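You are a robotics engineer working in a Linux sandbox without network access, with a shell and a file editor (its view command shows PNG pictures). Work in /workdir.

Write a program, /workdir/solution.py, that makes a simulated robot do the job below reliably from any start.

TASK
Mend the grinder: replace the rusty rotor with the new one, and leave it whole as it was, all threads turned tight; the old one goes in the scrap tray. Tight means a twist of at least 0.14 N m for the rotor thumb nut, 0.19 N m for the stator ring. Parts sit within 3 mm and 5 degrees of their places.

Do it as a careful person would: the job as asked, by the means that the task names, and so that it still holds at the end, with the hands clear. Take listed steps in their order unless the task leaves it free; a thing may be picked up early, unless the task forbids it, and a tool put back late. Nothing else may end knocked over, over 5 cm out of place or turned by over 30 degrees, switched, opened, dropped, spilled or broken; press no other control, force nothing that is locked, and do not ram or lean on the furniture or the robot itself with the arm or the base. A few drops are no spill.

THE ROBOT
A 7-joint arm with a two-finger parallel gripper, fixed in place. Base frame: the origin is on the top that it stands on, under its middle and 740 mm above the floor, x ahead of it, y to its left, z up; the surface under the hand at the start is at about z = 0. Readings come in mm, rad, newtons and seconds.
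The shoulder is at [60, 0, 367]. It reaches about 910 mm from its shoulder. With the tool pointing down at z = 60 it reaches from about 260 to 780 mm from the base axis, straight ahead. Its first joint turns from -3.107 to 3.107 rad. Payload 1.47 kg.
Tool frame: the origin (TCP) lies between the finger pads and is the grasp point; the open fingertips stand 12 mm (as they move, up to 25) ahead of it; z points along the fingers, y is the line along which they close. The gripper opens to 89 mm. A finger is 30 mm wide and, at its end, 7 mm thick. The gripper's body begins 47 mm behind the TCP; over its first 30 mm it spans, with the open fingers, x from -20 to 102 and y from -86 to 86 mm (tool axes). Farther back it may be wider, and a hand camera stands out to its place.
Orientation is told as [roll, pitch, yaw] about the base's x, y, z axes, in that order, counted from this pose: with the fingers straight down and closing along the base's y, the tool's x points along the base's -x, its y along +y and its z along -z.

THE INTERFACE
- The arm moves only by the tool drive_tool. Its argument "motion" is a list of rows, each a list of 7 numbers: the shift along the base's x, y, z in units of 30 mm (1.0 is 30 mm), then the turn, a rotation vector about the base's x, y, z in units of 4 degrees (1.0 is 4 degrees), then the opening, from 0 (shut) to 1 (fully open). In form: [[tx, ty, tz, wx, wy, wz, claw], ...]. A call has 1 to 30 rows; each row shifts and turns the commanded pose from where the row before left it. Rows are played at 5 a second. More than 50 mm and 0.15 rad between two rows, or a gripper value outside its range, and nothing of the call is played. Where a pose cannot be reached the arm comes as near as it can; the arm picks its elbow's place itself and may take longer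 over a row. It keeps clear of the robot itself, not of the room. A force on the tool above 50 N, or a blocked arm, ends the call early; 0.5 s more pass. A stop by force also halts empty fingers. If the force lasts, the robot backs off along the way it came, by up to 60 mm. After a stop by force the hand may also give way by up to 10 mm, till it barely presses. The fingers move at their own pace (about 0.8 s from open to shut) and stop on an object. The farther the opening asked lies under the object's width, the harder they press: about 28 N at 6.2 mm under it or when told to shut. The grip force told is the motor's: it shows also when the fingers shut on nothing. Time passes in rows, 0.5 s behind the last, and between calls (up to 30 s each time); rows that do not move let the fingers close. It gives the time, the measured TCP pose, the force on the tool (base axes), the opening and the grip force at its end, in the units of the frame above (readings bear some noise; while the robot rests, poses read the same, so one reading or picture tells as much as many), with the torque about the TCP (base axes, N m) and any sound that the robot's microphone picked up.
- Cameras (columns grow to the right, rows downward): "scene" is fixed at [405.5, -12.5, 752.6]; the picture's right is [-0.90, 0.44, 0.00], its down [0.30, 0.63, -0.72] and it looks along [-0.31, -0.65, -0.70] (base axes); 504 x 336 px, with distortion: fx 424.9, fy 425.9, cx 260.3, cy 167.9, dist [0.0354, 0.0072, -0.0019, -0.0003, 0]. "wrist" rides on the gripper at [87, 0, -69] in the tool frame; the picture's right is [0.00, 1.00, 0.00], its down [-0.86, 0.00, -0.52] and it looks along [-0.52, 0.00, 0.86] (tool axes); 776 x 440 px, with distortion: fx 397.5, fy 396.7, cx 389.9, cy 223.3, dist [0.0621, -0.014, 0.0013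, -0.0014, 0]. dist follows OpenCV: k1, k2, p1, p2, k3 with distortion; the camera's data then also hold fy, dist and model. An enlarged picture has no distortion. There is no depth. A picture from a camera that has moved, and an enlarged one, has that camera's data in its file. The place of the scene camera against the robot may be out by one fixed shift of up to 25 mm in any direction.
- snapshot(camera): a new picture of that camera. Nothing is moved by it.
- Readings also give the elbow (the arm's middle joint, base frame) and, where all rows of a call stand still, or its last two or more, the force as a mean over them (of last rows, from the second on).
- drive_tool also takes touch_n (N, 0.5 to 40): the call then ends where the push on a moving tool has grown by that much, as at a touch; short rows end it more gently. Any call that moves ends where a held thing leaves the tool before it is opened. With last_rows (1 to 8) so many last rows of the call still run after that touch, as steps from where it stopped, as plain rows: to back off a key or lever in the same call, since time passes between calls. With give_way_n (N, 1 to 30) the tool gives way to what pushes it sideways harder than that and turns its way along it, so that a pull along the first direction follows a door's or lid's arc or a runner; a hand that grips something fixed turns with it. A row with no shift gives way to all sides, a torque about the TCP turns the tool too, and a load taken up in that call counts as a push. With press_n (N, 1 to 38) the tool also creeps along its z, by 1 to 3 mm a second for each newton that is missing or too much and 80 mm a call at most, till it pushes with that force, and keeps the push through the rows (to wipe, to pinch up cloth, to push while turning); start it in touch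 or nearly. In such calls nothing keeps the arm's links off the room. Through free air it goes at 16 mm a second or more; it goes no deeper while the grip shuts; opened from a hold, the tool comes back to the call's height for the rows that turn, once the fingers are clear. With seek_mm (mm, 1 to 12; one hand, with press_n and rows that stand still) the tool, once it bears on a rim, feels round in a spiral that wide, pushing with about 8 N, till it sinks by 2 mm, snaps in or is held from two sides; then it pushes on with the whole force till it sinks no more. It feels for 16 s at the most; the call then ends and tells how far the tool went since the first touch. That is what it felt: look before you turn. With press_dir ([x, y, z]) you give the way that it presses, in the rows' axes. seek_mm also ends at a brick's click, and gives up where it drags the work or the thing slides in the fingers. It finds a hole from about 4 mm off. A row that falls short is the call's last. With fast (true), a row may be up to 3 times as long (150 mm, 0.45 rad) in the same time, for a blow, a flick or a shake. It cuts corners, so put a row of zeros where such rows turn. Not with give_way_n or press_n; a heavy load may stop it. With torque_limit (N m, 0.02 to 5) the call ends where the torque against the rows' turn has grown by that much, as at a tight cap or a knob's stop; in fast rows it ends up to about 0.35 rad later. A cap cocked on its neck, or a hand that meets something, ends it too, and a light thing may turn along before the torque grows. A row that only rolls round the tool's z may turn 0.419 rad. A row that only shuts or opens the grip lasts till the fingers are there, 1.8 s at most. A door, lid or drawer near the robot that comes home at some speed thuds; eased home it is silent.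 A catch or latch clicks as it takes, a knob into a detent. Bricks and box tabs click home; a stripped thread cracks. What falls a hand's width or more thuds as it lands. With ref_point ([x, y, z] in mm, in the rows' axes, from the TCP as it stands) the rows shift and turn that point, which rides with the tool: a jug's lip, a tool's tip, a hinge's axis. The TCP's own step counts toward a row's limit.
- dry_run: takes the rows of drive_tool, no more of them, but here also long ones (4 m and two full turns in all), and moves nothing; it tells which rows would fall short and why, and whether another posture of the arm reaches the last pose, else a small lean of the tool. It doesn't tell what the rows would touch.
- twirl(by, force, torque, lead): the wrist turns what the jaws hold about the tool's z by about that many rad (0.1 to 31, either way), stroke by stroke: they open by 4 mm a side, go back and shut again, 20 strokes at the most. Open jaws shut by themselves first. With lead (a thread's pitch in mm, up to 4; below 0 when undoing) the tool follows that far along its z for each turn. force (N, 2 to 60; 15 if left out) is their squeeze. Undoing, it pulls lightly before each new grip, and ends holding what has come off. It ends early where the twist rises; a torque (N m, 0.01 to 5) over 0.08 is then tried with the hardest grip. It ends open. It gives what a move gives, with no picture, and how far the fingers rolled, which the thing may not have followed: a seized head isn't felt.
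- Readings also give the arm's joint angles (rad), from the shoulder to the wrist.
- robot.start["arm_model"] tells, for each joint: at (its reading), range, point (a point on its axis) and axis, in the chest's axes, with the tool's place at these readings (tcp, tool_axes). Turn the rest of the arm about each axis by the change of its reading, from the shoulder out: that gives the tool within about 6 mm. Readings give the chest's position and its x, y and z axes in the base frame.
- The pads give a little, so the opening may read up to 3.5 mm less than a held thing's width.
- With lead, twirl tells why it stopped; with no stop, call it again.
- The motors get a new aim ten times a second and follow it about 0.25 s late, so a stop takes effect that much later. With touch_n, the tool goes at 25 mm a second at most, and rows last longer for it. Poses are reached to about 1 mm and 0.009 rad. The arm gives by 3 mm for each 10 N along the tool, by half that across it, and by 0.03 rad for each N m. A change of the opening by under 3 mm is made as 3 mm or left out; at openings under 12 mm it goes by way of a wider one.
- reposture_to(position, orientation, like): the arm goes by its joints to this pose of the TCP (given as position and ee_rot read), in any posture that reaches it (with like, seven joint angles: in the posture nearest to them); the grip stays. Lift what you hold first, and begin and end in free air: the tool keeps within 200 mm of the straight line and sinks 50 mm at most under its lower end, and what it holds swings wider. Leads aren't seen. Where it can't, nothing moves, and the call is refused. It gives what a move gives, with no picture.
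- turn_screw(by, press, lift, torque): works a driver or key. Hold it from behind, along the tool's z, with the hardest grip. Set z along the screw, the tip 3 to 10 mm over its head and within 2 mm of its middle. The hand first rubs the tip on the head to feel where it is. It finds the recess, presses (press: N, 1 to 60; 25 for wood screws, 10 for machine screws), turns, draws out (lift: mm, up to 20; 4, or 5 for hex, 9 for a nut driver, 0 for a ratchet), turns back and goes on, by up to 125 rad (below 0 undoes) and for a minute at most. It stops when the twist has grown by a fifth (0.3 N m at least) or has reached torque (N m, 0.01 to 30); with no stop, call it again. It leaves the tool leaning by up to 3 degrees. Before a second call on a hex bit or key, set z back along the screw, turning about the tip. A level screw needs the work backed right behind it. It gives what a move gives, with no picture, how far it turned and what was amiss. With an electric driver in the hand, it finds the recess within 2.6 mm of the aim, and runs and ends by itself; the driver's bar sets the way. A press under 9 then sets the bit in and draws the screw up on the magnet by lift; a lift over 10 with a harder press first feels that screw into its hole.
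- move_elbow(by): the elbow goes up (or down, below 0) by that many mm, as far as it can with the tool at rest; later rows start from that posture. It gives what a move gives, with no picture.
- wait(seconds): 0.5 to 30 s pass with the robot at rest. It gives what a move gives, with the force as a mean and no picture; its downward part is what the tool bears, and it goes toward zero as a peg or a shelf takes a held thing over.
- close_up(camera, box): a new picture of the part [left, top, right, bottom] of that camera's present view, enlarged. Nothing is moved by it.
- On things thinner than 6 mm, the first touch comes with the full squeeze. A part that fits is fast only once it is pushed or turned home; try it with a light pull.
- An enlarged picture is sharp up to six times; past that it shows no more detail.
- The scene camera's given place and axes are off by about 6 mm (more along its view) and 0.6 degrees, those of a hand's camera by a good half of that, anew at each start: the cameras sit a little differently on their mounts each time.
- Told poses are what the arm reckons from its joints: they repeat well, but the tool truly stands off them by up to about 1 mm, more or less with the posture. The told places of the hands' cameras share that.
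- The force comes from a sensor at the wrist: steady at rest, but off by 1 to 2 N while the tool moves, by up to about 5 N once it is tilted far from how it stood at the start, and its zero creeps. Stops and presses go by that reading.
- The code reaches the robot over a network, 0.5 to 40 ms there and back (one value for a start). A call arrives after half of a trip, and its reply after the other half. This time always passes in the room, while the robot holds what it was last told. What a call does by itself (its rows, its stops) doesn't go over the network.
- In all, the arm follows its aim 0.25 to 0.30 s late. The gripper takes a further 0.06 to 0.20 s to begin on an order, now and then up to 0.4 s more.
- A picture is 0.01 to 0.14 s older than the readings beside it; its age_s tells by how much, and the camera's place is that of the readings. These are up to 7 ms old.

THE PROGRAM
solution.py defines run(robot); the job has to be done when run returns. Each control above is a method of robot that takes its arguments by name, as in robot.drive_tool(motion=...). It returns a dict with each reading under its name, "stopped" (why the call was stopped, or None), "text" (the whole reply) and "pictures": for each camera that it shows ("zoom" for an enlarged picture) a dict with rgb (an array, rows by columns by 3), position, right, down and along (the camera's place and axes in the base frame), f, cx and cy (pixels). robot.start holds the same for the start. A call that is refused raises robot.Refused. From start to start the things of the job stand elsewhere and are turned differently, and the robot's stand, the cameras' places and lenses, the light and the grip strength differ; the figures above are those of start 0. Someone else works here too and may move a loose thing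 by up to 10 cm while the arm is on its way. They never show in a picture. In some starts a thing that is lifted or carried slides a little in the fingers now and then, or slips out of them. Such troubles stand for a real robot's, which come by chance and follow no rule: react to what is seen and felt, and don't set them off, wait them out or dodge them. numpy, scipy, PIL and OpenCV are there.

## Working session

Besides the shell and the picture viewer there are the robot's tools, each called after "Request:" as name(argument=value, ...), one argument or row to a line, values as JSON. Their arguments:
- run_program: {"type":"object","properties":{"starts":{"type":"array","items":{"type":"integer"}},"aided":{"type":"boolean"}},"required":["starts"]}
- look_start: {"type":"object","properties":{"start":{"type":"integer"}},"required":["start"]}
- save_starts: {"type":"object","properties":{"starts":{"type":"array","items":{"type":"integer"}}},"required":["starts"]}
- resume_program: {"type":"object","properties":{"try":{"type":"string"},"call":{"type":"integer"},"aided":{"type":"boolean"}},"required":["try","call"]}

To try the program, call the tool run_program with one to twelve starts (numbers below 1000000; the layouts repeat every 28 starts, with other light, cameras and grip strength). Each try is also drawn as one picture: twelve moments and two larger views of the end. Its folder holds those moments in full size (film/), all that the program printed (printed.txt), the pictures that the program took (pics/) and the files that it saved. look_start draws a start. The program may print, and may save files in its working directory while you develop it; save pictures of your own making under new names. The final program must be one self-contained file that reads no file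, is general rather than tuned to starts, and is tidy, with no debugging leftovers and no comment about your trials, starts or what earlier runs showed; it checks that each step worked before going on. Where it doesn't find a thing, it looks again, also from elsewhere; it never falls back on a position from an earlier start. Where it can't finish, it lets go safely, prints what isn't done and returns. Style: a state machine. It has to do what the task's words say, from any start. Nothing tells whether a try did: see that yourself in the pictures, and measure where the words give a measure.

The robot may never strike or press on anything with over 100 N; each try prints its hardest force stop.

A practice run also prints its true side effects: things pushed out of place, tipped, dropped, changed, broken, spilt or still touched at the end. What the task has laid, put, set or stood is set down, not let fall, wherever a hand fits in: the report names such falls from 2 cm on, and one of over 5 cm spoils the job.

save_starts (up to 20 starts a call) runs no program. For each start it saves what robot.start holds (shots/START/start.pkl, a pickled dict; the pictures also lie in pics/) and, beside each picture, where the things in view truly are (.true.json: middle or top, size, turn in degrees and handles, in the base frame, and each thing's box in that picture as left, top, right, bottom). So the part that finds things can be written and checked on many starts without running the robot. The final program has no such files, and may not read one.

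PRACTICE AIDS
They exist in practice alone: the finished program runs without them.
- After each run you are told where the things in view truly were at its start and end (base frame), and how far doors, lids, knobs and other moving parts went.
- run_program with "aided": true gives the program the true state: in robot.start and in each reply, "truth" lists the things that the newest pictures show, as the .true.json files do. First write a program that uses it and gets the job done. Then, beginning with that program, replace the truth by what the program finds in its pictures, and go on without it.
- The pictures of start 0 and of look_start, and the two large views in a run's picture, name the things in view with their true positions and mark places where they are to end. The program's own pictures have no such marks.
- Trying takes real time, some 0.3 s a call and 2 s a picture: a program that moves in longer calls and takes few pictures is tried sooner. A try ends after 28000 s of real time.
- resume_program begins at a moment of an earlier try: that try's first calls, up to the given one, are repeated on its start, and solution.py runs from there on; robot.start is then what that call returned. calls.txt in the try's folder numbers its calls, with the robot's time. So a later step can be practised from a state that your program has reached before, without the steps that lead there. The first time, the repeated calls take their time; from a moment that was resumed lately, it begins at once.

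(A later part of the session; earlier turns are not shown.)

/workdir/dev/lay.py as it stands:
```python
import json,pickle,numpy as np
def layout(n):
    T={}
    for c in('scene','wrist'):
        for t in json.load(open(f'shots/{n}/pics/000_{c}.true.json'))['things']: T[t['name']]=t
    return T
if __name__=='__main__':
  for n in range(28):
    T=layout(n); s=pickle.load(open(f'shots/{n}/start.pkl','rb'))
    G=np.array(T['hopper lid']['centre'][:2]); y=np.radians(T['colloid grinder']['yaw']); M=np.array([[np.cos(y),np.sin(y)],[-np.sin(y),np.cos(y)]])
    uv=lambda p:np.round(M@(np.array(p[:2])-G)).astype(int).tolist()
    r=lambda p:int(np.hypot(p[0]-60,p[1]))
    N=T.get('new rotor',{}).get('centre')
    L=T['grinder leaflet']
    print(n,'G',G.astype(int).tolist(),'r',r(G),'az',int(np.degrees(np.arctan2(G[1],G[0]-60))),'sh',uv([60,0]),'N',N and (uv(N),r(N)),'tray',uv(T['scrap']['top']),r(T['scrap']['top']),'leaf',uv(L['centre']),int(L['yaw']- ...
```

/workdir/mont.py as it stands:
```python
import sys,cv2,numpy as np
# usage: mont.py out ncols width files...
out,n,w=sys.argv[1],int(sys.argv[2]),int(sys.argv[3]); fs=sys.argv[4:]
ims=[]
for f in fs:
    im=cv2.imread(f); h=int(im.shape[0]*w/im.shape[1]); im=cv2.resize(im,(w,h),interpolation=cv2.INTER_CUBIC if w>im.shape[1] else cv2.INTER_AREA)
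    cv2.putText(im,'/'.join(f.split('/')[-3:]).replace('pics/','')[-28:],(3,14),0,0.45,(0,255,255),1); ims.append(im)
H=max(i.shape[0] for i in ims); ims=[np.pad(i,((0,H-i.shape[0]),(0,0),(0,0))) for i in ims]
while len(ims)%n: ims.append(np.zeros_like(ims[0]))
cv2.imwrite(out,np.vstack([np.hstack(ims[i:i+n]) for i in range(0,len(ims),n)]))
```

```bash
cd /workdir; sed -i "s/T\['colloid grinder'\]\['yaw'\]/T['hopper lid']['yaw']/; s/L=T\['grinder leaflet'\]/L=T.get('grinder leaflet')/; s/'leaf',uv(L\['centre'\]),int(L\['yaw'\]-np.degrees(y))/'leaf',L and (uv(L['centre']),int(L['yaw']-np.degrees(y)))/" dev/lay.py; python3 dev/lay.py
```

```text
0 G [230, -525] r 551 az -72 sh [525, 170] N ([123, 59], 417) tray [-270, 25] 808 leaf ([-116, 406], 17) tcp [-209, -451, 364] j7 1.0 rot [0.0, 0.002, 0.0] (440, 776) 397.5
1 G [330, -525] r 590 az -62 sh [525, 270] N ([106, 2], 497) tray [-270, 25] 831 leaf ([52, 325], 5) tcp [243, -451, 375] j7 2.0 rot [-0.002, 0.0, 0.0] (440, 776) 397.5
2 G [280, -475] r 523 az -65 sh [475, 220] N ([110, 70], 394) tray [-270, 25] 770 leaf None tcp [350, -162, 422] j7 2.6 rot [0.0, -0.002, 0.0] (440, 776) 397.5
3 G [330, -525] r 590 az -62 sh [525, 270] N ([232, 31], 378) tray [-270, 25] 831 leaf None tcp [344, -203, 439] j7 2.5 rot [0.0, 0.0, 0.0] (440, 776) 397.5
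4 G [325, -480] r 548 az -61 sh [-265, 480] N ([268, 16], 706) tray [-270, 25] 455 leaf ([20, 356], 10) tcp [191, -407, 399] j7 1.9 rot [-0.002, 0.0, 0.0] (440, 776) 397.5
5 G [380, -425] r 532 az -53 sh [425, 320] N ([127, -48], 473) tray [-270, 25] 755 leaf ([-26, 355], -15) tcp [-2, -450, 375] j7 1.4 rot [0.0, 0.0, 0.002] (440, 776) 397.5
6 G [330, -525] r 590 az -62 sh [525, 270] N ([244, -38], 416) tray [-270, 25] 831 leaf ([47, 370], 17) tcp [120, -475, 439] j7 1.7 rot [-0.002, 0.0, 0.002] (440, 776) 397.5
7 G [230, -525] r 551 az -72 sh [525, 170] N ([170, 37], 379) tray [-270, 25] 808 leaf ([-73, 334], 1) tcp [-209, -484, 371] j7 1.1 rot [0.0, 0.0, 0.0] (440, 776) 397.5
8 G [569, -110] r 520 az -12 sh [-282, 438] N ([117, -78], 652) tray [-269, 25] 413 leaf None tcp [437, -270, 416] j7 2.5 rot [0.0, 0.0, 0.0] (440, 776) 397.5
9 G [375, -530] r 616 az -59 sh [-315, 530] N ([108, 98], 604) tray [-270, 25] 507 leaf ([30, 362], -10) tcp [382, -84, 416] j7 2.3 rot [0.0, 0.0, -0.002] (440, 776) 397.5
10 G [330, -475] r 546 az -60 sh [475, 270] N ([215, 54], 338) tray [-270, 25] 784 leaf None tcp [357, -140, 396] j7 2.6 rot [0.0, 0.0, 0.0] (440, 776) 397.5
11 G [180, -525] r 538 az -77 sh [525, 120] N ([181, -90], 403) tray [-270, 25] 800 leaf None tcp [348, -357, 374] j7 2.2 rot [0.002, 0.0, 0.002] (440, 776) 397.5
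12 G [580, 425] r 671 az 39 sh [-425, 520] N ([102, 96], 676) tray [-270, 25] 518 leaf ([-58, 375], 2) tcp [119, 498, 438] j7 -1.7 rot [0.0, -0.002, 0.004] (440, 776) 397.5
13 G [230, -525] r 551 az -72 sh [525, 170] N ([258, 21], 305) tray [-270, 25] 808 leaf ([-84, 376], -12) tcp [104, -420, 347] j7 1.7 rot [0.0, 0.0, 0.0] (440, 776) 397.5
14 G [380, -425] r 532 az -53 sh [425, 320] N ([156, 96], 350) tray [-270, 25] 755 leaf None tcp [346, -308, 422] j7 2.3 rot [0.0, 0.0, 0.0] (440, 776) 397.5
15 G [280, -475] r 523 az -65 sh [475, 220] N ([198, 35], 333) tray [-270, 25] 770 leaf None tcp [336, -240, 418] j7 2.4 rot [0.0, 0.0, 0.0] (440, 776) 397.5
16 G [425, 330] r 492 az 42 sh [365, 330] N ([102, -32], 447) tray [-270, 25] 704 leaf ([-35, 362], -353) tcp [430, 85, 337] j7 -2.3 rot [0.0, 0.0, 0.0] (440, 776) 397.5
17 G [286, -534] r 579 az -67 sh [218, 537] N ([194, -72], 610) tray [-269, 25] 707 leaf ([99, 327], 2) tcp [18, -356, 356] j7 1.4 rot [0.002, 0.0, -0.002] (440, 776) 397.5
18 G [280, -475] r 523 az -65 sh [475, 220] N ([180, 42], 344) tray [-270, 25] 770 leaf None tcp [170, -345, 428] j7 1.8 rot [0.002, 0.0, 0.0] (440, 776) 397.5
19 G [534, -67] r 478 az -8 sh [383, 288] N ([206, 31], 311) tray [-270, 25] 703 leaf None tcp [391, -16, 352] j7 -2.7 rot [-0.005, 0.0, 0.004] (440, 776) 397.5
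20 G [640, -103] r 589 az -10 sh [483, 337] N ([247, 66], 359) tray [-269, 25] 814 leaf None tcp [391, -19, 422] j7 -2.8 rot [0.0, 0.002, 0.0] (440, 776) 397.5
21 G [180, 569] r 581 az 78 sh [-317, 487] N ([139, 100], 598) tray [-270, 24] 465 leaf None tcp [472, 251, 410] j7 -2.6 rot [0.0, 0.0, 0.0] (440, 776) 397.5
22 G [569, 32] r 510 az 3 sh [-383, 337] N ([233, -16], 709) tray [-269, 25] 332 leaf ([19, 353], 7) tcp [394, 244, 417] j7 -2.5 rot [0.0, 0.0, 0.0] (440, 776) 397.5
23 G [640, -103] r 589 az -10 sh [483, 337] N ([200, -91], 513) tray [-269, 25] 814 leaf ([10, 392], 20) tcp [380, -95, 430] j7 2.2 rot [0.0, 0.0, 0.0] (440, 776) 397.5
24 G [286, -534] r 579 az -67 sh [218, 537] N ([113, 86], 463) tray [-269, 25] 707 leaf ([2, 310], 1) tcp [36, -501, 338] j7 1.5 rot [0.0, 0.0, 0.0] (440, 776) 397.5
25 G [530, 375] r 601 az 38 sh [-375, 470] N ([162, 47], 683) tray [-270, 25] 457 leaf ([38, 345], -7) tcp [432, 314, 337] j7 -2.4 rot [0.0, 0.0, 0.0] (440, 776) 397.5
26 G [425, 330] r 492 az 42 sh [365, 330] N ([217, -56], 413) tray [-270, 25] 704 leaf ([-10, 404], 355) tcp [412, 198, 398] j7 -2.5 rot [0.0, 0.0, 0.0] (440, 776) 397.5
27 G [330, -475] r 546 az -60 sh [475, 270] N ([148, -34], 446) tray [-270, 25] 784 leaf ([11, 361], -16) tcp [226, -393, 440] j7 2.0 rot [0.0, 0.0, 0.002] (440, 776) 397.5
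```

```bash
cd /workdir; python3 mont.py pics/m.png 3 660 runs/005_start0/pics/0{15,19,23,39,42}_wrist.png runs/010_start0/pics/{080,089,092,094,161,169,173,178}_wrist.png runs/011_start0/pics/{192,196}_wrist.png; ls runs/012_start0/pics/*.png
```

```text
runs/012_start0/pics/204_wrist.png
runs/012_start0/pics/212_wrist.png
runs/012_start0/pics/216_wrist.png
runs/012_start0/pics/219_wrist.png
runs/012_start0/pics/223_wrist.png
runs/012_start0/pics/229_wrist.png
runs/012_start0/pics/236_wrist.png
runs/012_start0/pics/243_wrist.png
runs/012_start0/pics/249_wrist.png
runs/012_start0/pics/256_wrist.png
runs/012_start0/pics/262_wrist.png
runs/012_start0/pics/269_wrist.png
runs/012_start0/pics/292_wrist.png
runs/012_start0/pics/300_wrist.png
runs/012_start0/pics/304_wrist.png
runs/012_start0/pics/308_wrist.png
runs/012_start0/pics/311_wrist.png
runs/012_start0/pics/317_wrist.png
runs/012_start0/pics/324_wrist.png
runs/012_start0/pics/330_wrist.png
runs/012_start0/pics/350_wrist.png
runs/012_start0/pics/360_wrist.png
runs/012_start0/pics/363_wrist.png
runs/012_start0/pics/366_wrist.png
runs/012_start0/pics/373_wrist.png
runs/012_start0/pics/376_wrist.png
runs/012_start0/pics/380_wrist.png
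runs/012_start0/pics/383_wrist.png
```

View /workdir/pics/m.png

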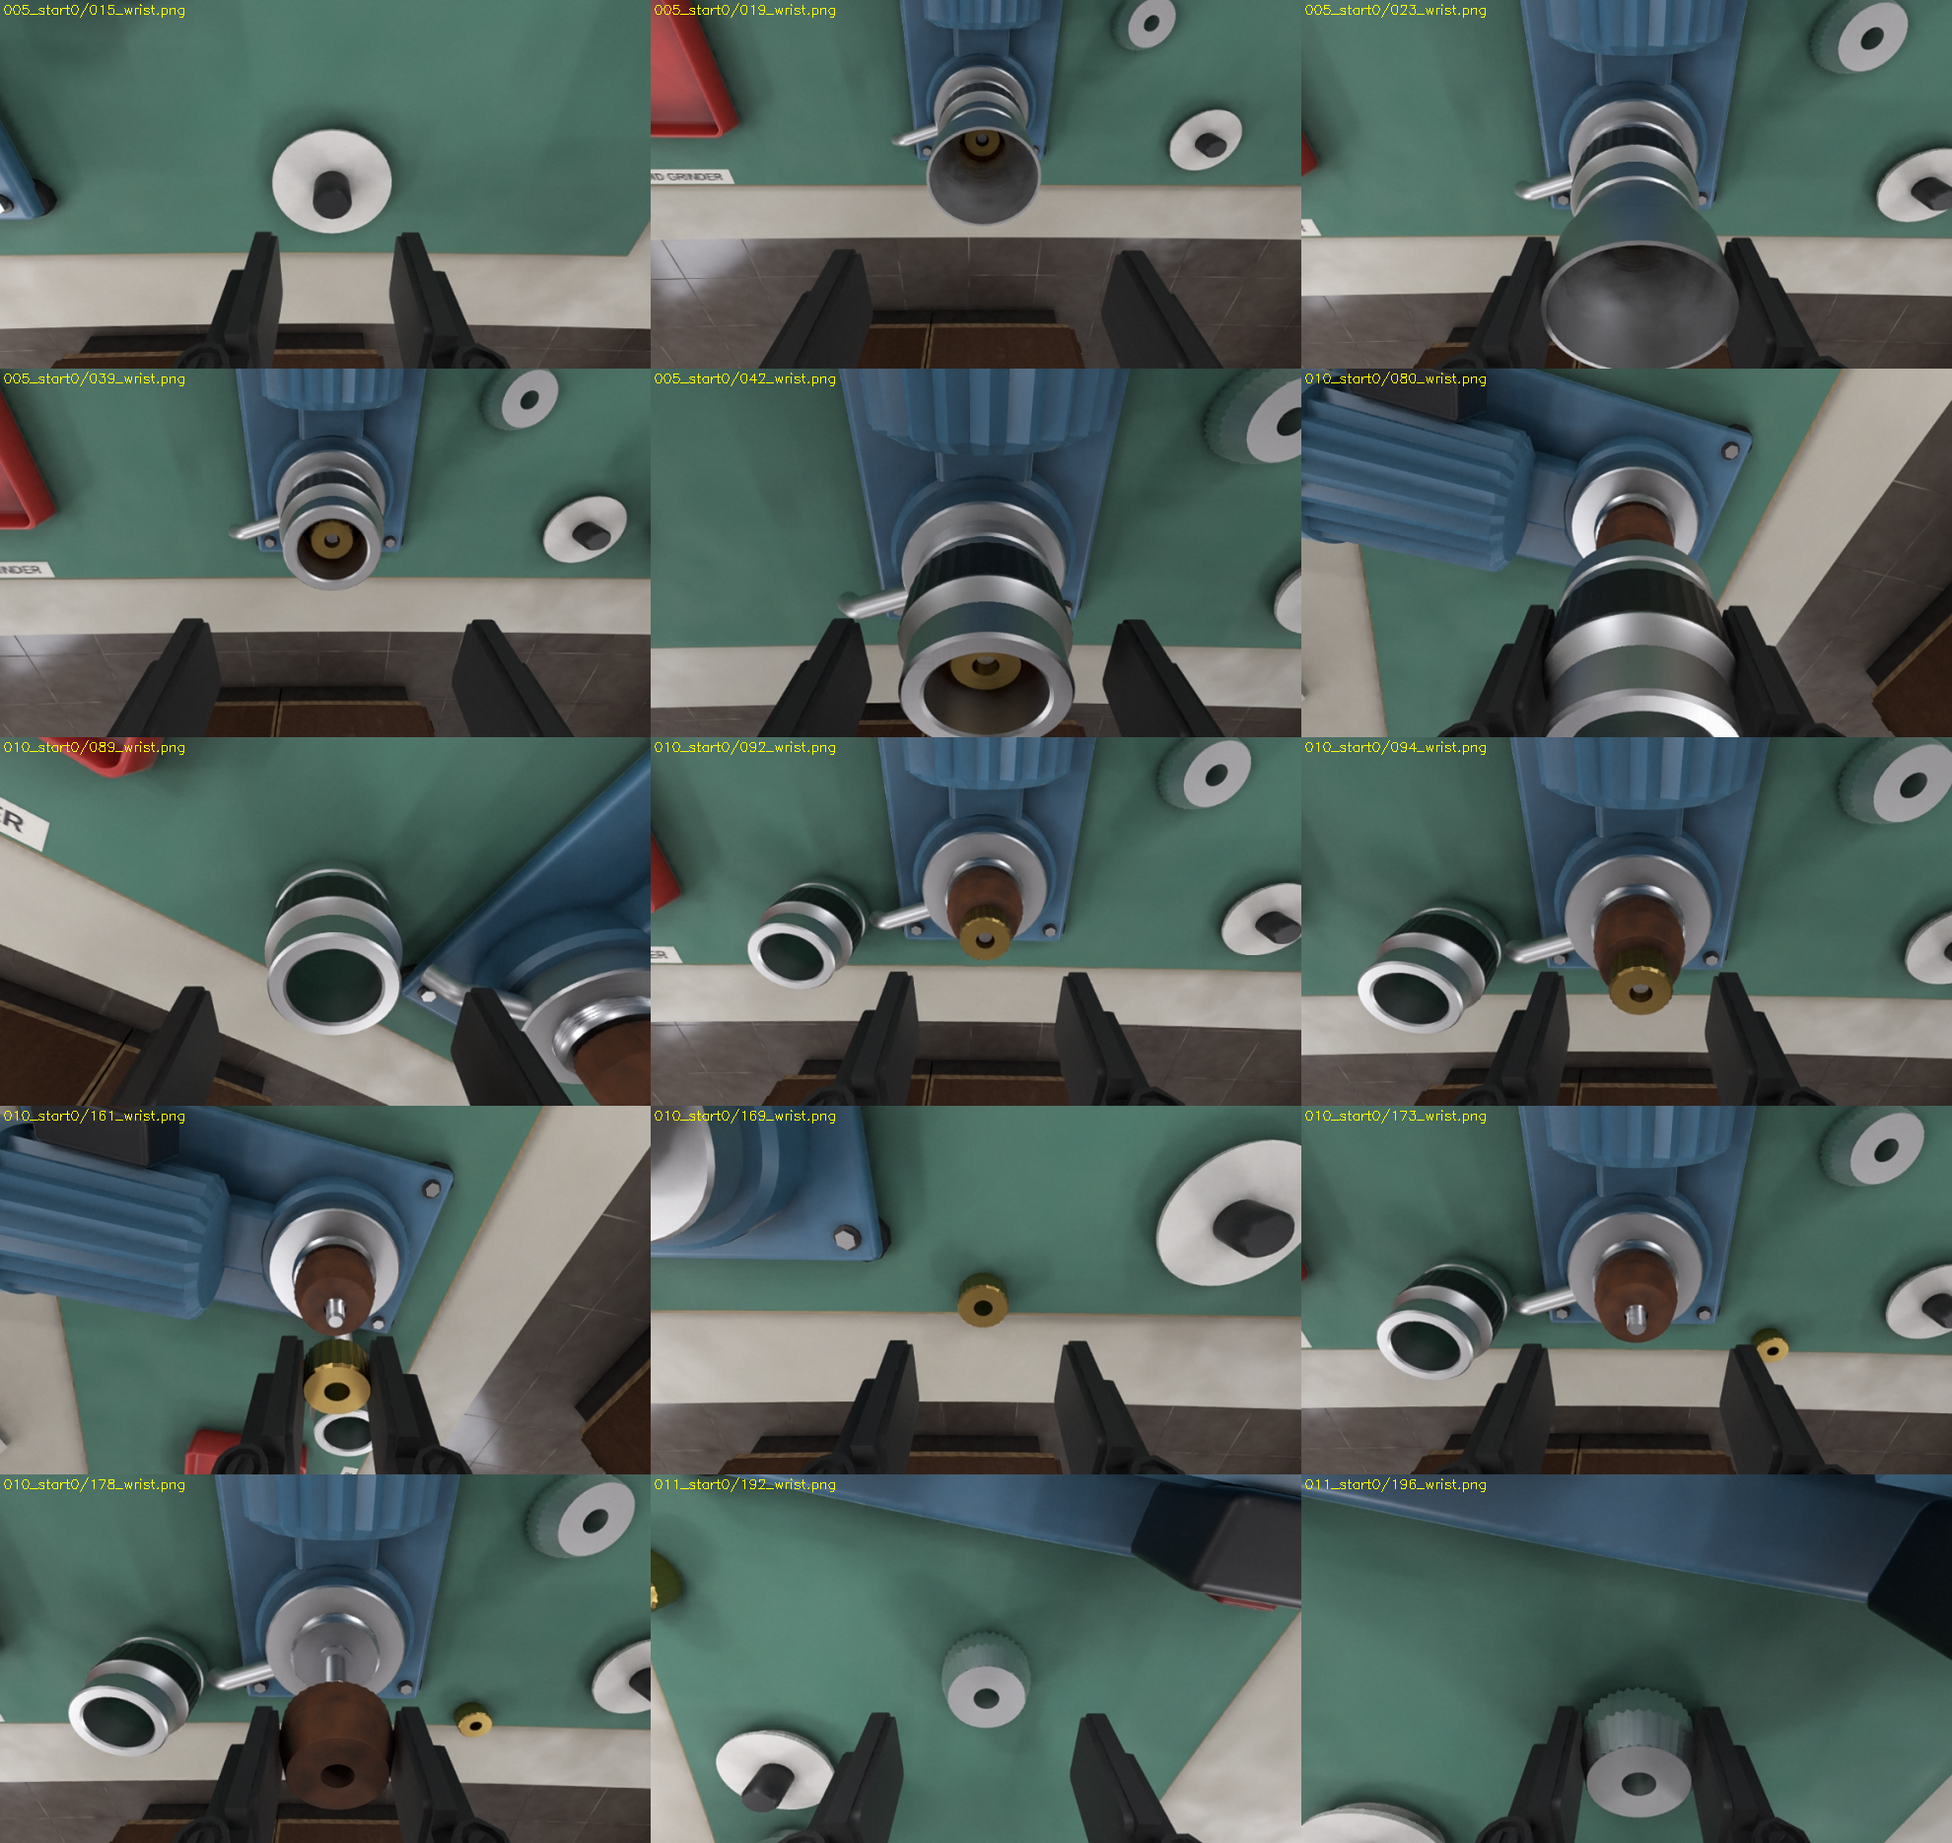

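```bash
cd /workdir; cat > dev/vis1.py <<'E'
import numpy as np, cv2, json, glob
from scipy.spatial.transform import Rotation
from scipy.optimize import least_squares
def load(path):
    d=json.load(open(path.replace('.png','.json'))); d['rgb']=cv2.imread(path)[:,:,::-1].copy(); return d
def unit(a): return np.stack([np.cos(a),np.sin(a)],-1)
def at(xy,z):
    xy=np.asarray(xy,float); return np.concatenate([xy,np.broadcast_to(np.asarray(z,float)[...,None],xy.shape[:-1]+(1,))],-1)
class View:
    def __init__(s,pic,mount=np.zeros(6)):
        s.pic=pic; s.rgb=pic['rgb'].astype(np.float32); s.remount(mount)
    def remount(s,mount):
        p=s.pic; R=np.array([p['right'],p['down'],p['along']],float).T
        s.eye=np.array(p['position'],float)+R@mount[:3]; s.axes=R@Rotation.from_rotvec(mount[3:]).as_matrix()
    def pixels(s,P):
        p=s.pic; q=(P-s.eye)@s.axes; d=np.maximum(q[...,2],1e-3); x=np.clip(q[...,0]/d,-1.5,1.5); y=np.clip(q[...,1]/d,-1.5,1.5); r2=x*x+y*y; k1,k2,p1,p2,k3=p.get('dist',[0]*5)
        g=1+k1*r2+k2*r2*r2+k3*r2**3
        return np.stack([p['f']*(x*g+2*p1*x*y+p2*(r2+2*x*x))+p['cx'],p.get('fy',p['f'])*(y*g+p1*(r2+2*y*y)+2*p2*x*y)+p['cy']],-1)
    def colours(s,P):
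        uv=s.pixels(P).astype(np.float32); h,w=s.rgb.shape[:2]
        seen=(uv[...,0]>1)&(uv[...,0]<w-2)&(uv[...,1]>1)&(uv[...,1]<h-2)
        return cv2.remap(s.rgb,uv[...,0],uv[...,1],cv2.INTER_CUBIC,borderMode=cv2.BORDER_REPLICATE),seen
def grid(c,half,res):
    g=np.arange(-half,half+1e-6,res); return np.asarray(c,float)[:2]+np.stack(np.meshgrid(g,g,indexing='ij'),-1)
def votes(view,near,reach,r,z,res):
    pad=int(np.ceil(r/res))+4; n=int(round(reach/res))
    img,seen=view.colours(at(grid(near,(n+pad)*res,res),z))
    img=cv2.GaussianBlur(np.sqrt(np.maximum(img,0)+8),(0,0),1.2)
    gx,gy=np.gradient(img,axis=(0,1))
    a,b,m=(gx*gx-gy*gy).sum(-1),(2*gx*gy).sum(-1),(gx*gx+gy*gy).sum(-1)
    w=seen/(m+0.05)
    k=grid((0,0),pad*res,res); d=np.linalg.norm(k,axis=-1); th=np.arctan2(k[...,1],k[...,0]); band=np.exp(-0.5*((d-r)/res)**2); band/=band.sum()
    sc=cv2.filter2D((a*w).astype(np.float32),-1,band*np.cos(2*th))+cv2.filter2D((b*w).astype(np.float32),-1,band*np.sin(2*th))
    return sc[pad:-pad,pad:-pad]
def search(view,near,reach,rings,res=0.7):
    sc=np.mean([votes(view,near,reach,r,z,res) for r,z in rings],0)
    i=np.unravel_index(sc.argmax(),sc.shape); return grid(near,round(reach/res)*res,res)[i],sc[i]
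def edge(view,c,r,z,span=1.5,n=72):
    d=unit(np.arange(n)*2*np.pi/n); off=np.arange(-span-.5,span+.51,.1)
    img,seen=view.colours(at(c+d[:,None]*(r+off)[None,:,None],z))
    g=np.linalg.norm(np.gradient(cv2.GaussianBlur(img,(9,1),2.0),axis=1),axis=-1)[:,4:-4]; off=off[4:-4]
    i=g.argmax(1); ok=(i>0)&(i<len(off)-1)&seen.all(1)&(g.max(1)>0.6)
    return at(c+d*(r+off[i])[:,None],z)[ok]
E
cat > dev/t1.py <<'E'
import sys; sys.path.insert(0,'dev')
from vis1 import *; from lay import layout
for n in (1,2,3,4,6,10,12):
    G=np.array(layout(n)['hopper lid']['centre'][:2])
    fs=sorted(glob.glob(f'runs/014_start{n}/pics/*_wrist.png'))[1:6]
    V=[View(load(f)) for f in fs]; ZL=float(sys.argv[1]); RL=float(sys.argv[2])
    C=[search(v,G+[20,-15],60,[(RL,ZL)],1.0) for v in V]
    print(n,[(np.round(c-G,1).tolist(),round(float(s),2)) for c,s in C])
    x=np.r_[np.zeros(6),np.mean([c for c,s in C],0),RL]; cs=[c for c,s in C]
    for it,span in enumerate((3,1.5,1.0)):
        rays=[(edge(v,c,x[8],ZL,span)-v.eye)@v.axes for v,c in zip(V,cs)]
        def res(x):
            out=[x[:3]/3.5*.3,x[3:6]/.007*.3]
            for v,q in zip(V,rays):
                v.remount(x[:6]); d=q@v.axes.T; P=v.eye+d*((ZL-v.eye[2])/d[:,2])[:,None]
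                out.append((np.linalg.norm(P[:,:2]-x[6:8],axis=1)-x[8])*.3)
            return np.concatenate(out)
        r=least_squares(res,x,x_scale=[1,1,1,.005,.005,.005,1,1,1],loss='soft_l1',f_scale=.3); x=r.x; e=res(x)[6:]/.3; cs=[x[6:8]]*5
    print('   mount',np.round(x[:3],2),np.round(np.degrees(x[3:6]),2),'G err',np.round(x[6:8]-G,2),'r %.2f rms %.2f n %d'%(x[8],np.sqrt(np.mean(e**2)),len(e)), 'tool dz %.2f'%(V[0].eye[2]-V[0].pic['position'][2]))
    np.save(f'dev/mount{n}.npy',x[:6])
E
python3 dev/t1.py 161 30
```

```text
1 [([-3.0, 4.0], 0.82), ([-4.0, -4.0], 0.88), ([3.0, -3.0], 0.92), ([4.0, 5.0], 0.94), ([1.0, -4.0], 0.9)]
   mount [-2.94  5.5   0.49] [0.43 0.14 0.4 ] G err [-0.09  0.55] r 29.69 rms 0.16 n 360 tool dz 2.43
2 [([-1.0, 0.0], 0.83), ([-2.0, -2.0], 0.89), ([1.0, -2.0], 0.93), ([1.0, 0.0], 0.95), ([0.0, -2.0], 0.93)]
   mount [-1.23  2.15  0.24] [ 0.3   0.17 -0.2 ] G err [-0.19 -0.91] r 29.69 rms 0.17 n 360 tool dz 0.90
3 [([2.0, -4.0], 0.77), ([4.0, 0.0], 0.77), ([0.0, 2.0], 0.9), ([-1.0, 1.0], 0.88), ([5.0, 4.0], 0.82)]
   mount [ 0.74 -0.11 -5.77] [ 0.17  0.64 -0.33] G err [1.71 0.26] r 29.77 rms 0.19 n 359 tool dz 4.90
4 [([0.0, -1.0], 0.92), ([-2.0, -2.0], 0.9), ([-2.0, -4.0], 0.87), ([1.0, -2.0], 0.75), ([-1.0, -1.0], 0.91)]
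   mount [-1.4  -0.56 -3.33] [-0.28  0.02 -0.29] G err [-0.66 -1.76] r 29.82 rms 0.22 n 360 tool dz 2.56
6 [([-1.0, 0.0], 0.87), ([0.0, 2.0], 0.82), ([1.0, 2.0], 0.94), ([-1.0, -1.0], 0.9), ([-1.0, -1.0], 0.93)]
   mount [0.2  0.66 6.72] [0.5  0.01 0.39] G err [-0.53  0.45] r 29.65 rms 0.16 n 360 tool dz -5.39
10 [([2.0, 0.0], 0.75), ([-3.0, 1.0], 0.83), ([-5.0, -3.0], 0.9), ([1.0, -3.0], 0.89), ([-3.0, 1.0], 0.85)]
   mount [-2.48 -1.64 -5.17] [ 0.07  0.1  -0.14] G err [-1.24 -0.86] r 29.74 rms 0.22 n 359 tool dz 3.58
12 [([-1.0, 1.0], 0.96), ([-2.0, -1.0], 0.93), ([1.0, -1.0], 0.94), ([2.0, 2.0], 0.82), ([1.0, -2.0], 0.94)]
   mount [-0.46 -1.91  3.55] [-0.25 -0.25  0.39] G err [0.02 0.35] r 29.79 rms 0.25 n 359 tool dz -4.03
```

```bash
cd /workdir; cat > dev/t2.py <<'E'
import sys; sys.path.insert(0,'dev')
from vis1 import *; from lay import layout
def fit(v,c,r,z,free):
    x=np.r_[c,r if free=='r' else z]
    for span in (2.5,1.2):
        rr,zz=(x[2],z) if free=='r' else (r,x[2])
        d=edge(v,x[:2],rr,zz,span)-v.eye
        def res(x):
            rr,zz=(x[2],z) if free=='r' else (r,x[2])
            P=v.eye+d*((zz-v.eye[2])/d[:,2])[:,None]; return np.linalg.norm(P[:,:2]-x[:2],axis=1)-rr
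        x=least_squares(res,x,loss='cauchy',f_scale=.15).x
    return x,np.mean(abs(res(x))<.3)*len(d)/72
def tool(p):
    y=np.array(p['right']); z=-0.52*np.array(p['down'])+0.854*np.array(p['along']); z/=np.linalg.norm(z); x=np.cross(y,z)
    return np.array(p['position'])-87*x+69*z,np.array([x,y,z])
if __name__=='__main__':
  for n in (1,2,3,4,6,10,12):
    m=np.load(f'dev/mount{n}.npy'); G=np.array(layout(n)['hopper lid']['centre'][:2])
    fs=sorted(glob.glob(f'runs/014_start{n}/pics/*_wrist.png'))[6:]
    print(n)
    for f in fs[:6]:
        v=View(load(f),m); T,A=tool(v.pic)
        for nm,r,z in ([('lid seat',29.7,161),('hop seat',29,159),('hopin',27.5,159)] if T[2]>240 else [('lid hand',29.7,T[2]-27),('hop hand',29,T[2]+1)]):
            c,s=search(v,T[:2],8,[(r,z)])
            if s>.35:
                x,q=fit(v,c,r,z,'z'); print('  ',f[-13:-10],nm,'s %.2f q %.2f'%(s,q),'rel',np.round(A@(x-T),2),'abs',np.round(x-[*G,0],2))
E
python3 dev/t2.py
```

```text
1
   023 lid seat s 0.95 q 1.00 rel [ -0.14   0.81 121.6 ] abs [-1.000e-01  2.000e-01  1.609e+02]
   023 hop seat s 0.86 q 1.00 rel [  1.77   0.72 117.09] abs [  0.86  -1.44 165.42]
   023 hopin s 0.47 q 1.00 rel [  5.94   0.54 107.31] abs [  2.92  -5.03 175.2 ]
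   028 lid hand s 0.57 q 0.64 rel [-0.63  0.03 27.22] abs [  0.32   0.57 160.93]
   034 lid hand s 0.58 q 0.65 rel [-0.5   0.   26.75] abs [ 45.25 230.29  42.64]
2
   023 lid seat s 0.96 q 0.97 rel [  0.37  -0.75 121.36] abs [ 3.0000e-02 -9.9000e-01  1.6085e+02]
   023 hop seat s 0.87 q 0.99 rel [  2.34  -0.78 116.91] abs [  0.86  -2.75 165.31]
   023 hopin s 0.48 q 0.33 rel [  1.1   -1.04 127.75] abs [  0.62  -1.56 154.46]
   028 lid hand s 0.56 q 0.62 rel [ 0.18 -0.   27.7 ] abs [ -0.56  -1.03 159.87]
   034 lid hand s 0.59 q 0.58 rel [ 0.21 -0.04 27.61] abs [  43.98 -150.79   42.07]
   043 lid seat s 0.62 q 0.61 rel [ -5.9   -0.49 101.84] abs [ -3.08   3.36 150.09]
   043 hop seat s 0.83 q 0.96 rel [ -6.05  -1.42 102.56] abs [ -2.3    3.88 149.37]
   043 hopin s 0.91 q 0.94 rel [-1.33 -1.41 93.61] abs [ -0.37  -0.37 158.35]
   048 hop hand s 0.69 q 0.47 rel [-3.96 -0.74  0.1 ] abs [ -2.3    2.38 156.92]
   054 hop hand s 0.65 q 0.56 rel [-4.6  -0.29  0.22] abs [-101.64 -147.09   81.89]
3
   023 lid seat s 0.97 q 1.00 rel [ -0.54  -0.72 121.53] abs [  1.51   0.35 161.61]
   023 hop seat s 0.85 q 0.99 rel [  1.61  -0.67 116.9 ] abs [  2.44  -1.57 166.24]
   023 hopin s 0.47 q 0.35 rel [  3.52  -0.33 116.6 ] abs [  3.01  -3.42 166.56]
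   028 lid hand s 0.57 q 0.56 rel [-0.07  0.04 27.12] abs [1.3900e+00 1.3000e-01 1.6045e+02]
   034 lid hand s 0.58 q 0.62 rel [ 0.11  0.09 26.78] abs [ 46.04 139.8   42.31]
4
   023 lid seat s 0.97 q 0.97 rel [  0.56   1.13 120.66] abs [ -0.54  -1.87 161.83]
   023 hop seat s 0.86 q 0.99 rel [  2.62   1.06 116.18] abs [  0.51  -3.64 166.31]
   023 hopin s 0.46 q 1.00 rel [  7.1    0.94 106.48] abs [  2.76  -7.5  176.02]
   028 lid hand s 0.56 q 0.56 rel [ 0.67 -0.   28.03] abs [  0.23  -1.53 159.89]
   034 lid hand s 0.57 q 0.56 rel [ 0.66 -0.03 28.01] abs [-149.95  -46.07   41.89]
   042 lid seat s 0.80 q 0.53 rel [ -4.17   0.43 102.38] abs [ -2.17   2.67 150.5 ]
   042 hop seat s 0.89 q 0.60 rel [-2.64  0.59 98.26] abs [ -1.59   1.25 154.63]
   042 hopin s 0.92 q 1.00 rel [ 0.18  1.27 94.22] abs [ -0.84  -1.54 158.67]
   047 hop hand s 0.71 q 0.49 rel [-1.71 -0.89  0.46] abs [-2.0000e-02  1.3000e+00  1.5738e+02]
   053 hop hand s 0.72 q 0.67 rel [-0.47 -0.4  -0.04] abs [-149.72  100.9    82.49]
6
   023 lid seat s 0.97 q 1.00 rel [-6.0000e-02 -1.9000e-01  1.2204e+02] abs [ -0.67   0.32 160.54]
   023 hop seat s 0.88 q 0.99 rel [  1.91  -0.19 117.61] abs [  0.21  -1.42 164.98]
   023 hopin s 0.48 q 1.00 rel [  6.11  -0.16 108.27] abs [  2.06  -5.13 174.34]
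   028 lid hand s 0.56 q 0.67 rel [-0.5   0.07 27.51] abs [ -1.33   0.24 159.56]
   034 lid hand s 0.57 q 0.67 rel [-0.4  -0.   27.27] abs [-61.49 140.86  42.47]
10
   023 lid seat s 0.97 q 0.99 rel [-5.9000e-01 -1.1000e-01  1.2148e+02] abs [ -1.19  -0.91 161.14]
   023 hop seat s 0.86 q 0.97 rel [  1.58  -0.16 116.88] abs [-9.0000e-02 -2.7600e+00  1.6575e+02]
   023 hopin s 0.47 q 0.22 rel [ 2.9000e-01 -8.0000e-02  1.2719e+02] abs [ -0.78  -1.72 155.44]
   028 lid hand s 0.56 q 0.56 rel [-0.85 -0.12 28.17] abs [ -1.67  -0.56 159.42]
12
   025 lid seat s 0.97 q 1.00 rel [  0.21  -1.33 120.23] abs [-4.0000e-02  5.6000e-01  1.6156e+02]
   025 hop seat s 0.86 q 0.99 rel [  2.23  -1.32 115.9 ] abs [  1.53   1.8  165.9 ]
   025 hopin s 0.46 q 0.99 rel [  6.62  -1.29 106.53] abs [  4.94   4.52 175.28]
   030 lid hand s 0.54 q 0.58 rel [ 0.68  0.   26.64] abs [ 1.0400e+00 -2.0000e-02  1.5998e+02]
   036 lid hand s 0.54 q 0.61 rel [ 0.81  0.   26.32] abs [  46.48 -150.25   42.04]
   045 lid seat s 0.81 q 0.99 rel [-2.25 -0.48 97.63] abs [ -1.22  -1.2  155.57]
   045 hop seat s 0.91 q 1.00 rel [ -5.46  -0.51 103.49] abs [ -3.72  -3.17 149.69]
   045 hopin s 0.93 q 1.00 rel [-0.69 -0.51 94.77] abs [-2.0000e-02 -2.0000e-01  1.5843e+02]
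   049 hop hand s 0.55 q 0.36 rel [-2.52 -0.79  0.22] abs [ -2.13  -1.61 157.59]
   055 lid hand s 0.63 q 0.78 rel [-6.34  0.19 30.07] abs [-105.94 -155.26   51.87]
```

```bash
cd /workdir; cat > dev/t3.py <<'E'
import sys; sys.path.insert(0,'dev')
from vis1 import *; from t2 import tool,fit
from scipy.signal import find_peaks
def prof(v,c,z,r0,r1):
    d=unit(np.arange(90)*2*np.pi/90); rr=np.arange(r0,r1,.1)
    img,seen=v.colours(at(c+d[:,None]*rr[None,:,None],z))
    g=np.linalg.norm(np.gradient(img,axis=1),axis=-1); m=np.median(g,0); sg=np.median(np.gradient(img.sum(-1),axis=1),0)
    return [(round(rr[i],1),round(float(m[i]*np.sign(sg[i])),1)) for i in find_peaks(m,height=.5,distance=5)[0]]
if __name__=='__main__':
  for f,m,rings in [('014_start2/pics/043',2,[(27.4,159)]),('014_start4/pics/042',4,[(27.4,159)]),('014_start12/pics/045',12,[(27.4,159)]),
    ('014_start1/pics/043',1,[(16.3,33),(5.4,33)]),('005_start0/pics/019',0,[(27.4,159)]),('005_start0/pics/039',0,[(25,119),(18,119)]),('010_start0/pics/089',0,[(25,69),(18,69)]),('010_start0/pics/092',0,[(12,107),(4.4,107)]),('010_start0/pics/169',0,[(12,23),(4.4,23)]),('010_start0/pics/092',0,[(36,59)]),('010_start0/pics/173',0,[(36,59)]),('010_start0/pics/173',0,[(16.3,93),(5.4,93)]),('011_start0/pics/192',0,[(16.3,33),(5.4,33)])]:
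    v=View(load(f'runs/{f}_wrist.png'),np.load(f'dev/mount{m}.npy') if m else np.zeros(6)); T,A=tool(v.pic)
    c,s=search(v,T[:2],15,rings,0.5); x,q=fit(v,c,*rings[0],'r')
    print(f,'T',T.round(0),'c',c.round(1),x.round(1),'s %.2f q %.2f'%(s,q),prof(v,x[:2],rings[0][1],2,rings[0][0]+5))
E
python3 dev/t3.py | sed 's/np.float64//g'
```

```text
014_start2/pics/043 T [ 279. -477.  252.] c [ 279.6 -475.7] [ 279.8 -475.7   27.4] s 0.93 q 0.94 [((2.3), 0.6), ((3.0), 0.6), ((3.7), 0.7), ((5.4), 0.5), ((7.8), -0.7), ((8.8), -0.5), ((9.4), 0.6), ((10.2), 0.5), ((10.8), 0.6), ((11.7), 0.5), ((12.4), 0.6), ((13.4), 0.6), ((14.4), -0.6), ((16.0), 0.5), ((16.6), 0.5), ((17.1), 0.6), ((17.7), 0.6), ((18.5), 0.6), ((20.3), 0.5), ((20.9), 0.7), ((21.9), 0.6), ((22.9), 0.5), ((23.4), 0.6), ((24.0), 0.6), ((24.8), 0.5), ((25.6), 0.5), ((26.7), -2.6), ((27.4), 25.8), ((29.0), -15.1), ((29.7), 2.5)]
014_start4/pics/042 T [ 325. -481.  253.] c [ 324.5 -481.6] [ 324.2 -481.7   27.4] s 0.94 q 1.00 [((3.0), 0.6), ((3.8), 0.8), ((4.4), 0.6), ((5.0), 0.7), ((6.0), 0.6), ((6.9), -0.6), ((7.8), 0.7), ((8.8), 0.7), ((9.4), 0.6), ((10.2), 0.5), ((11.5), 0.5), ((12.2), 0.6), ((12.8), -0.5), ((13.3), 0.6), ((14.2), 0.6), ((14.9), 0.6), ((15.4), 0.5), ((16.3), 0.5), ((16.8), -0.6), ((17.5), 0.5), ((18.8), 0.6), ((19.8), 0.6), ((20.3), -0.5), ((20.9), 0.5), ((21.6), -0.6), ((22.5), 0.7), ((23.0), 0.6), ((23.9), 0.7), ((24.7), 0.6), ((25.2), 0.7), ((25.7), 0.5), ((27.4), 19.6), ((29.1), -17.2), ((30.1), 1.3), ((31.3), -0.6), ((31.9), 0.6)]
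014_start12/pics/045 T [581. 425. 253.] c [580.2 425. ] [580.2 425.   27.4] s 0.95 q 1.00 [((2.8), -0.6), ((3.7), 0.7), ((4.7), -0.6), ((6.1), 0.6), ((8.8), 0.5), ((9.7), -0.6), ((10.4), 0.6), ((12.7), -0.6), ((13.4), 0.5), ((19.9), 0.6), ((22.0), 0.5), ((22.9), 0.6), ((23.4), 0.5), ((26.5), -1.5), ((27.4), 27.6), ((29.1), -24.6)]
014_start1/pics/043 T [ 329. -419.  140.] c [ 328.1 -418.4] [ 328.  -418.2   16.1] s 0.94 q 1.00 [((2.6), 0.6), ((3.4), 0.5), ((4.4), -1.4), ((5.3), 22.7), ((6.2), -1.7), ((16.1), -13.4)]
005_start0/pics/019 T [ 229. -525.  240.] c [ 229.3 -521.3] [ 229.2 -521.5   28.1] s 0.84 q 1.00 [((2.2), 0.7), ((2.8), 0.7), ((3.3), 0.7), ((3.9), 0.6), ((5.2), 0.8), ((6.1), 0.5), ((7.9), 0.5), ((8.9), 0.5), ((9.7), -0.6), ((11.3), 0.5), ((11.9), 0.5), ((12.8), 0.5), ((14.0), 0.6), ((14.7), 0.6), ((15.2), 0.5), ((16.0), 0.5), ((16.7), 0.5), ((22.0), -0.5), ((24.5), 0.5), ((25.2), 0.5), ((26.0), 0.5), ((27.3), -1.5), ((28.1), 20.9), ((28.8), -2.0), ((29.7), -11.7)]
005_start0/pics/039 T [ 228. -525.  199.] c [ 229.  -522.5] [ 229.2 -522.1   25.7] s 0.83 q 0.76 [((2.3), -0.6), ((3.3), -0.5), ((3.9), -0.7), ((5.0), -1.3), ((6.2), 1.0), ((7.2), 0.9), ((8.3), 0.9), ((8.9), 0.7), ((9.5), 0.7), ((10.0), 0.6), ((10.7), 0.7), ((11.3), 0.5), ((11.8), 0.6), ((12.8), 0.5), ((13.8), 0.6), ((14.7), 0.5), ((15.3), 0.6), ((16.1), 0.8), ((16.9), 0.7), ((17.4), -1.7), ((18.3), 26.0), ((19.2), -4.0), ((19.7), -2.7), ((20.5), 0.5), ((24.8), -3.7), ((25.6), -12.2), ((26.3), 1.8), ((28.1), 0.5), ((29.5), 0.6)]
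010_start0/pics/089 T [ 268. -641.   97.] c [ 267.9 -637.5] [ 267.8 -637.8   25.8] s 0.81 q 0.82 [((18.5), 21.8), ((19.1), 5.2), ((19.8), -2.3), ((20.5), 0.9), ((21.2), -0.5), ((21.7), -0.5), ((23.5), -0.5), ((24.2), 1.0), ((24.8), -1.5), ((25.7), -27.2), ((27.4), 0.6), ((29.0), 0.5), ((29.5), 0.6)]
010_start0/pics/092 T [ 229. -525.  168.] c [ 228.9 -521.5] [ 229.1 -521.5   12.1] s 0.78 q 0.86 [((2.6), 1.8), ((3.8), 3.2), ((4.8), 4.7), ((5.9), -0.5), ((10.2), -0.5), ((12.1), -6.1), ((13.6), 0.6), ((14.9), 0.6), ((15.6), -0.6), ((16.2), 0.7), ((16.7), 0.6)]
010_start0/pics/169 T [ 308. -420.   85.] c [ 308.9 -417.7] [ 308.4 -417.8   12. ] s 0.87 q 0.92 [((3.0), -0.7), ((4.0), 9.8), ((4.8), 6.8), ((5.8), -0.6), ((10.2), 0.5), ((12.0), -10.5), ((13.4), 0.6), ((14.0), 0.6), ((14.5), 0.6), ((15.4), 0.6), ((16.4), 0.6)]
010_start0/pics/092 T [ 229. -525.  168.] c [ 228.4 -521.5] [ 228.4 -521.4   36.5] s 0.69 q 0.72 [((10.2), 0.5), ((15.0), -0.5), ((15.9), 0.6), ((17.0), 0.8), ((17.7), 0.8), ((18.2), 0.9), ((19.3), 1.0), ((20.1), 1.5), ((20.8), 1.3), ((21.3), 1.1), ((21.8), -1.6), ((22.6), 2.7), ((24.0), 0.7), ((25.0), 0.8), ((25.5), 0.7), ((26.0), 0.8), ((27.3), 0.8), ((28.2), 0.6), ((29.8), 0.5), ((34.7), 0.7), ((35.5), 3.0), ((36.6), -11.6), ((37.3), 1.9), ((38.3), 0.7), ((39.0), 0.7), ((39.7), 0.7), ((40.7), 0.6)]
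010_start0/pics/173 T [ 229. -525.  150.] c [ 228.  -521.2] [ 228.1 -521.2   36.5] s 0.65 q 0.67 [((14.4), -0.5), ((16.0), -0.5), ((16.6), 0.6), ((17.3), 0.8), ((18.3), 0.8), ((19.0), 0.8), ((19.7), 1.3), ((20.2), 1.2), ((20.9), 1.1), ((21.7), 1.3), ((22.3), -2.3), ((24.0), 0.7), ((24.7), 0.7), ((25.4), 0.7), ((26.0), 0.7), ((26.7), 0.7), ((27.2), 0.5), ((27.7), 0.6), ((28.8), 0.6), ((35.5), 2.2), ((36.5), -12.9), ((37.3), 1.7), ((38.1), 0.5), ((38.6), 0.7), ((39.1), 0.6), ((39.8), -0.8), ((40.5), 0.6)]
010_start0/pics/173 T [ 229. -525.  150.] c [ 229.  -521.2] [ 229.2 -521.2   16.6] s 0.53 q 0.75 [((2.8), -3.9), ((3.9), -8.6), ((5.6), -10.1), ((6.9), 0.5), ((8.3), -0.5), ((9.8), 0.5), ((10.3), 0.5), ((10.8), 0.6), ((11.7), 0.5), ((13.9), 0.5), ((16.6), 4.5), ((18.0), -0.5), ((19.7), -0.5), ((20.6), 0.6), ((21.1), 0.7)]
011_start0/pics/192 T [ 169. -401.   78.] c [ 165.7 -400.2] [ 165.5 -400.2   16.6] s 0.95 q 0.99 [((2.3), -0.7), ((3.0), 0.8), ((4.8), -2.8), ((5.5), 39.3), ((6.1), -3.2), ((15.9), 1.8), ((16.6), -20.5), ((18.7), 0.5)]
```

```bash
cd /workdir; grep -n -i -E "torque|twist" runs/012_start0/printed.txt | cut -c1-230 | head -20; sed -n '/#28[5-9]/,/#299/p' runs/012_start0/printed.txt | cut -c1-200 | head -30; python3 - <<'E'
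import pickle,numpy as np
s=pickle.load(open('shots/0/start.pkl','rb'))
for k,v in s.items():
    if k not in('pictures','text'): print(k,v)
E
```

```text
58:58 roll t 340.1 p [231.8, -524.6, 126.0] [0.006, 0.003, -2.922] F [1.2, -2.2, -0.2] T [0.01, -0.06, -0.07] j7 -0.944 w 23.6 27.3 stopped in row 5: the torque grew by the amount asked; the commanded pose is now the measured one
116:116 roll t 417.7 p [229.5, -524.8, 98.2] [0.002, 0.003, 1.796] F [-1.1, -0.6, 0.5] T [0.18, -0.54, -0.1] j7 0.506 w 57.6 28.0 stopped in row 16: the torque grew by the amount asked; the commanded pose is now the measured one
stopped None
t 0.0
position [-209.2, -450.9, 364.4]
ee_rot [0.0, 0.002, 0.0]
force [0.0, 0.0, 0.0]
ft_torque [0.0, 0.0, 0.0]
grip_width 88.8
grip_force 0.2
joint angles [-2.068, 0.164, -0.044, 1.733, 0.007, 1.244, 1.028]
elbow [9.8, -86.9, 646.7]
chest position [-0.0, -0.0, 366.9]
chest axes [[1.0, 0.0004, 0.0], [-0.0004, 1.0, 0.0], [0.0, 0.0, 1.0]]
arm_model {'at': [-2.06909, 0.16476, -0.04363, 1.73224, 0.00628, 1.24459, 1.02782], 'range': [[-3.05433, 3.05433], [-2.02458, 2.05949], [-3.05433, 3.05433], [-0.05236, 3.15905], [-3.05433, 3.05433], [-1.65806, 3.10669], [-3.05433, 3.05433]], 'point': [[60.0, 0.0, 0.0], [60.0, 0.0, 0.0], [37.0, -42.2, 289.1], [10.3, -86.6, 280.5], [-169.9, -385.8, 244.2], [-169.9, -385.8, 244.2], [-209.3, -450.8, 147.2]], 'axis': [[0.0, 0.0, 1.0], [0.8784, -0.4779, 0.0], [-0.0783, -0.144, 0.9865], [0.8571, -0.5152, -0.0071], [-0.49, -0.8107, -0.3203], [0.856, -0.5169, -0.0012], [-0.0012, 0.0005, -1.0]], 'slides': [False, False, False, False, False, False, False], 'tcp': [-209.4, -450.7, -2.6], 'tool_axes': [[-1.0, 0.0002, 0.0012], [0.0002, 1.0, 0.0005], [-0.0012, 0.0005, -1.0]]}
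```

```bash
cd /workdir; cat > dev/t4.py <<'E'
import sys,pickle; sys.path.insert(0,'dev')
from vis1 import *; from lay import layout
print({(tuple(layout(n)['hopper lid']['foot_top_z']),layout(n)['scrap']['top'][2],tuple(np.round(pickle.load(open(f'shots/{n}/start.pkl','rb'))['chest position']))) for n in range(28)})
rows=[]
for n in (1,4):
    T=layout(n); G=np.array(T['hopper lid']['centre'][:2]); y=np.radians(T['hopper lid']['yaw']); U,Vv=unit(y),unit(y+np.pi/2)
    fs=sorted(glob.glob(f'runs/014_start{n}/pics/*_wrist.png'))[1:6]; m=np.load(f'dev/mount{n}.npy')
    for z in (22,):
      row=[]
      for f in fs:
        v=View(load(f),m); u,w=np.meshgrid(np.arange(-110,110,.6),np.arange(220,-100,-.6))
        im,seen=v.colours(at(G+u[...,None]*U+w[...,None]*Vv,z)); im=np.clip(im*seen[...,None],0,255).astype(np.uint8).copy()
        for k in range(-100,101,50): cv2.line(im,(int((k+110)/.6),0),(int((k+110)/.6),999),(255,255,0),1)
        for k in range(-50,201,50): cv2.line(im,(0,int((220-k)/.6)),(999,int((220-k)/.6)),(255,255,0),1)
        row.append(im)
      rows.append(np.hstack(row))
cv2.imwrite('pics/m.png',np.vstack(rows)[...,::-1])
E
python3 dev/t4.py
```

```text
{((152.0, 178.0), 13.0, (np.float64(-0.0), np.float64(-0.0), np.float64(367.0)))}
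```

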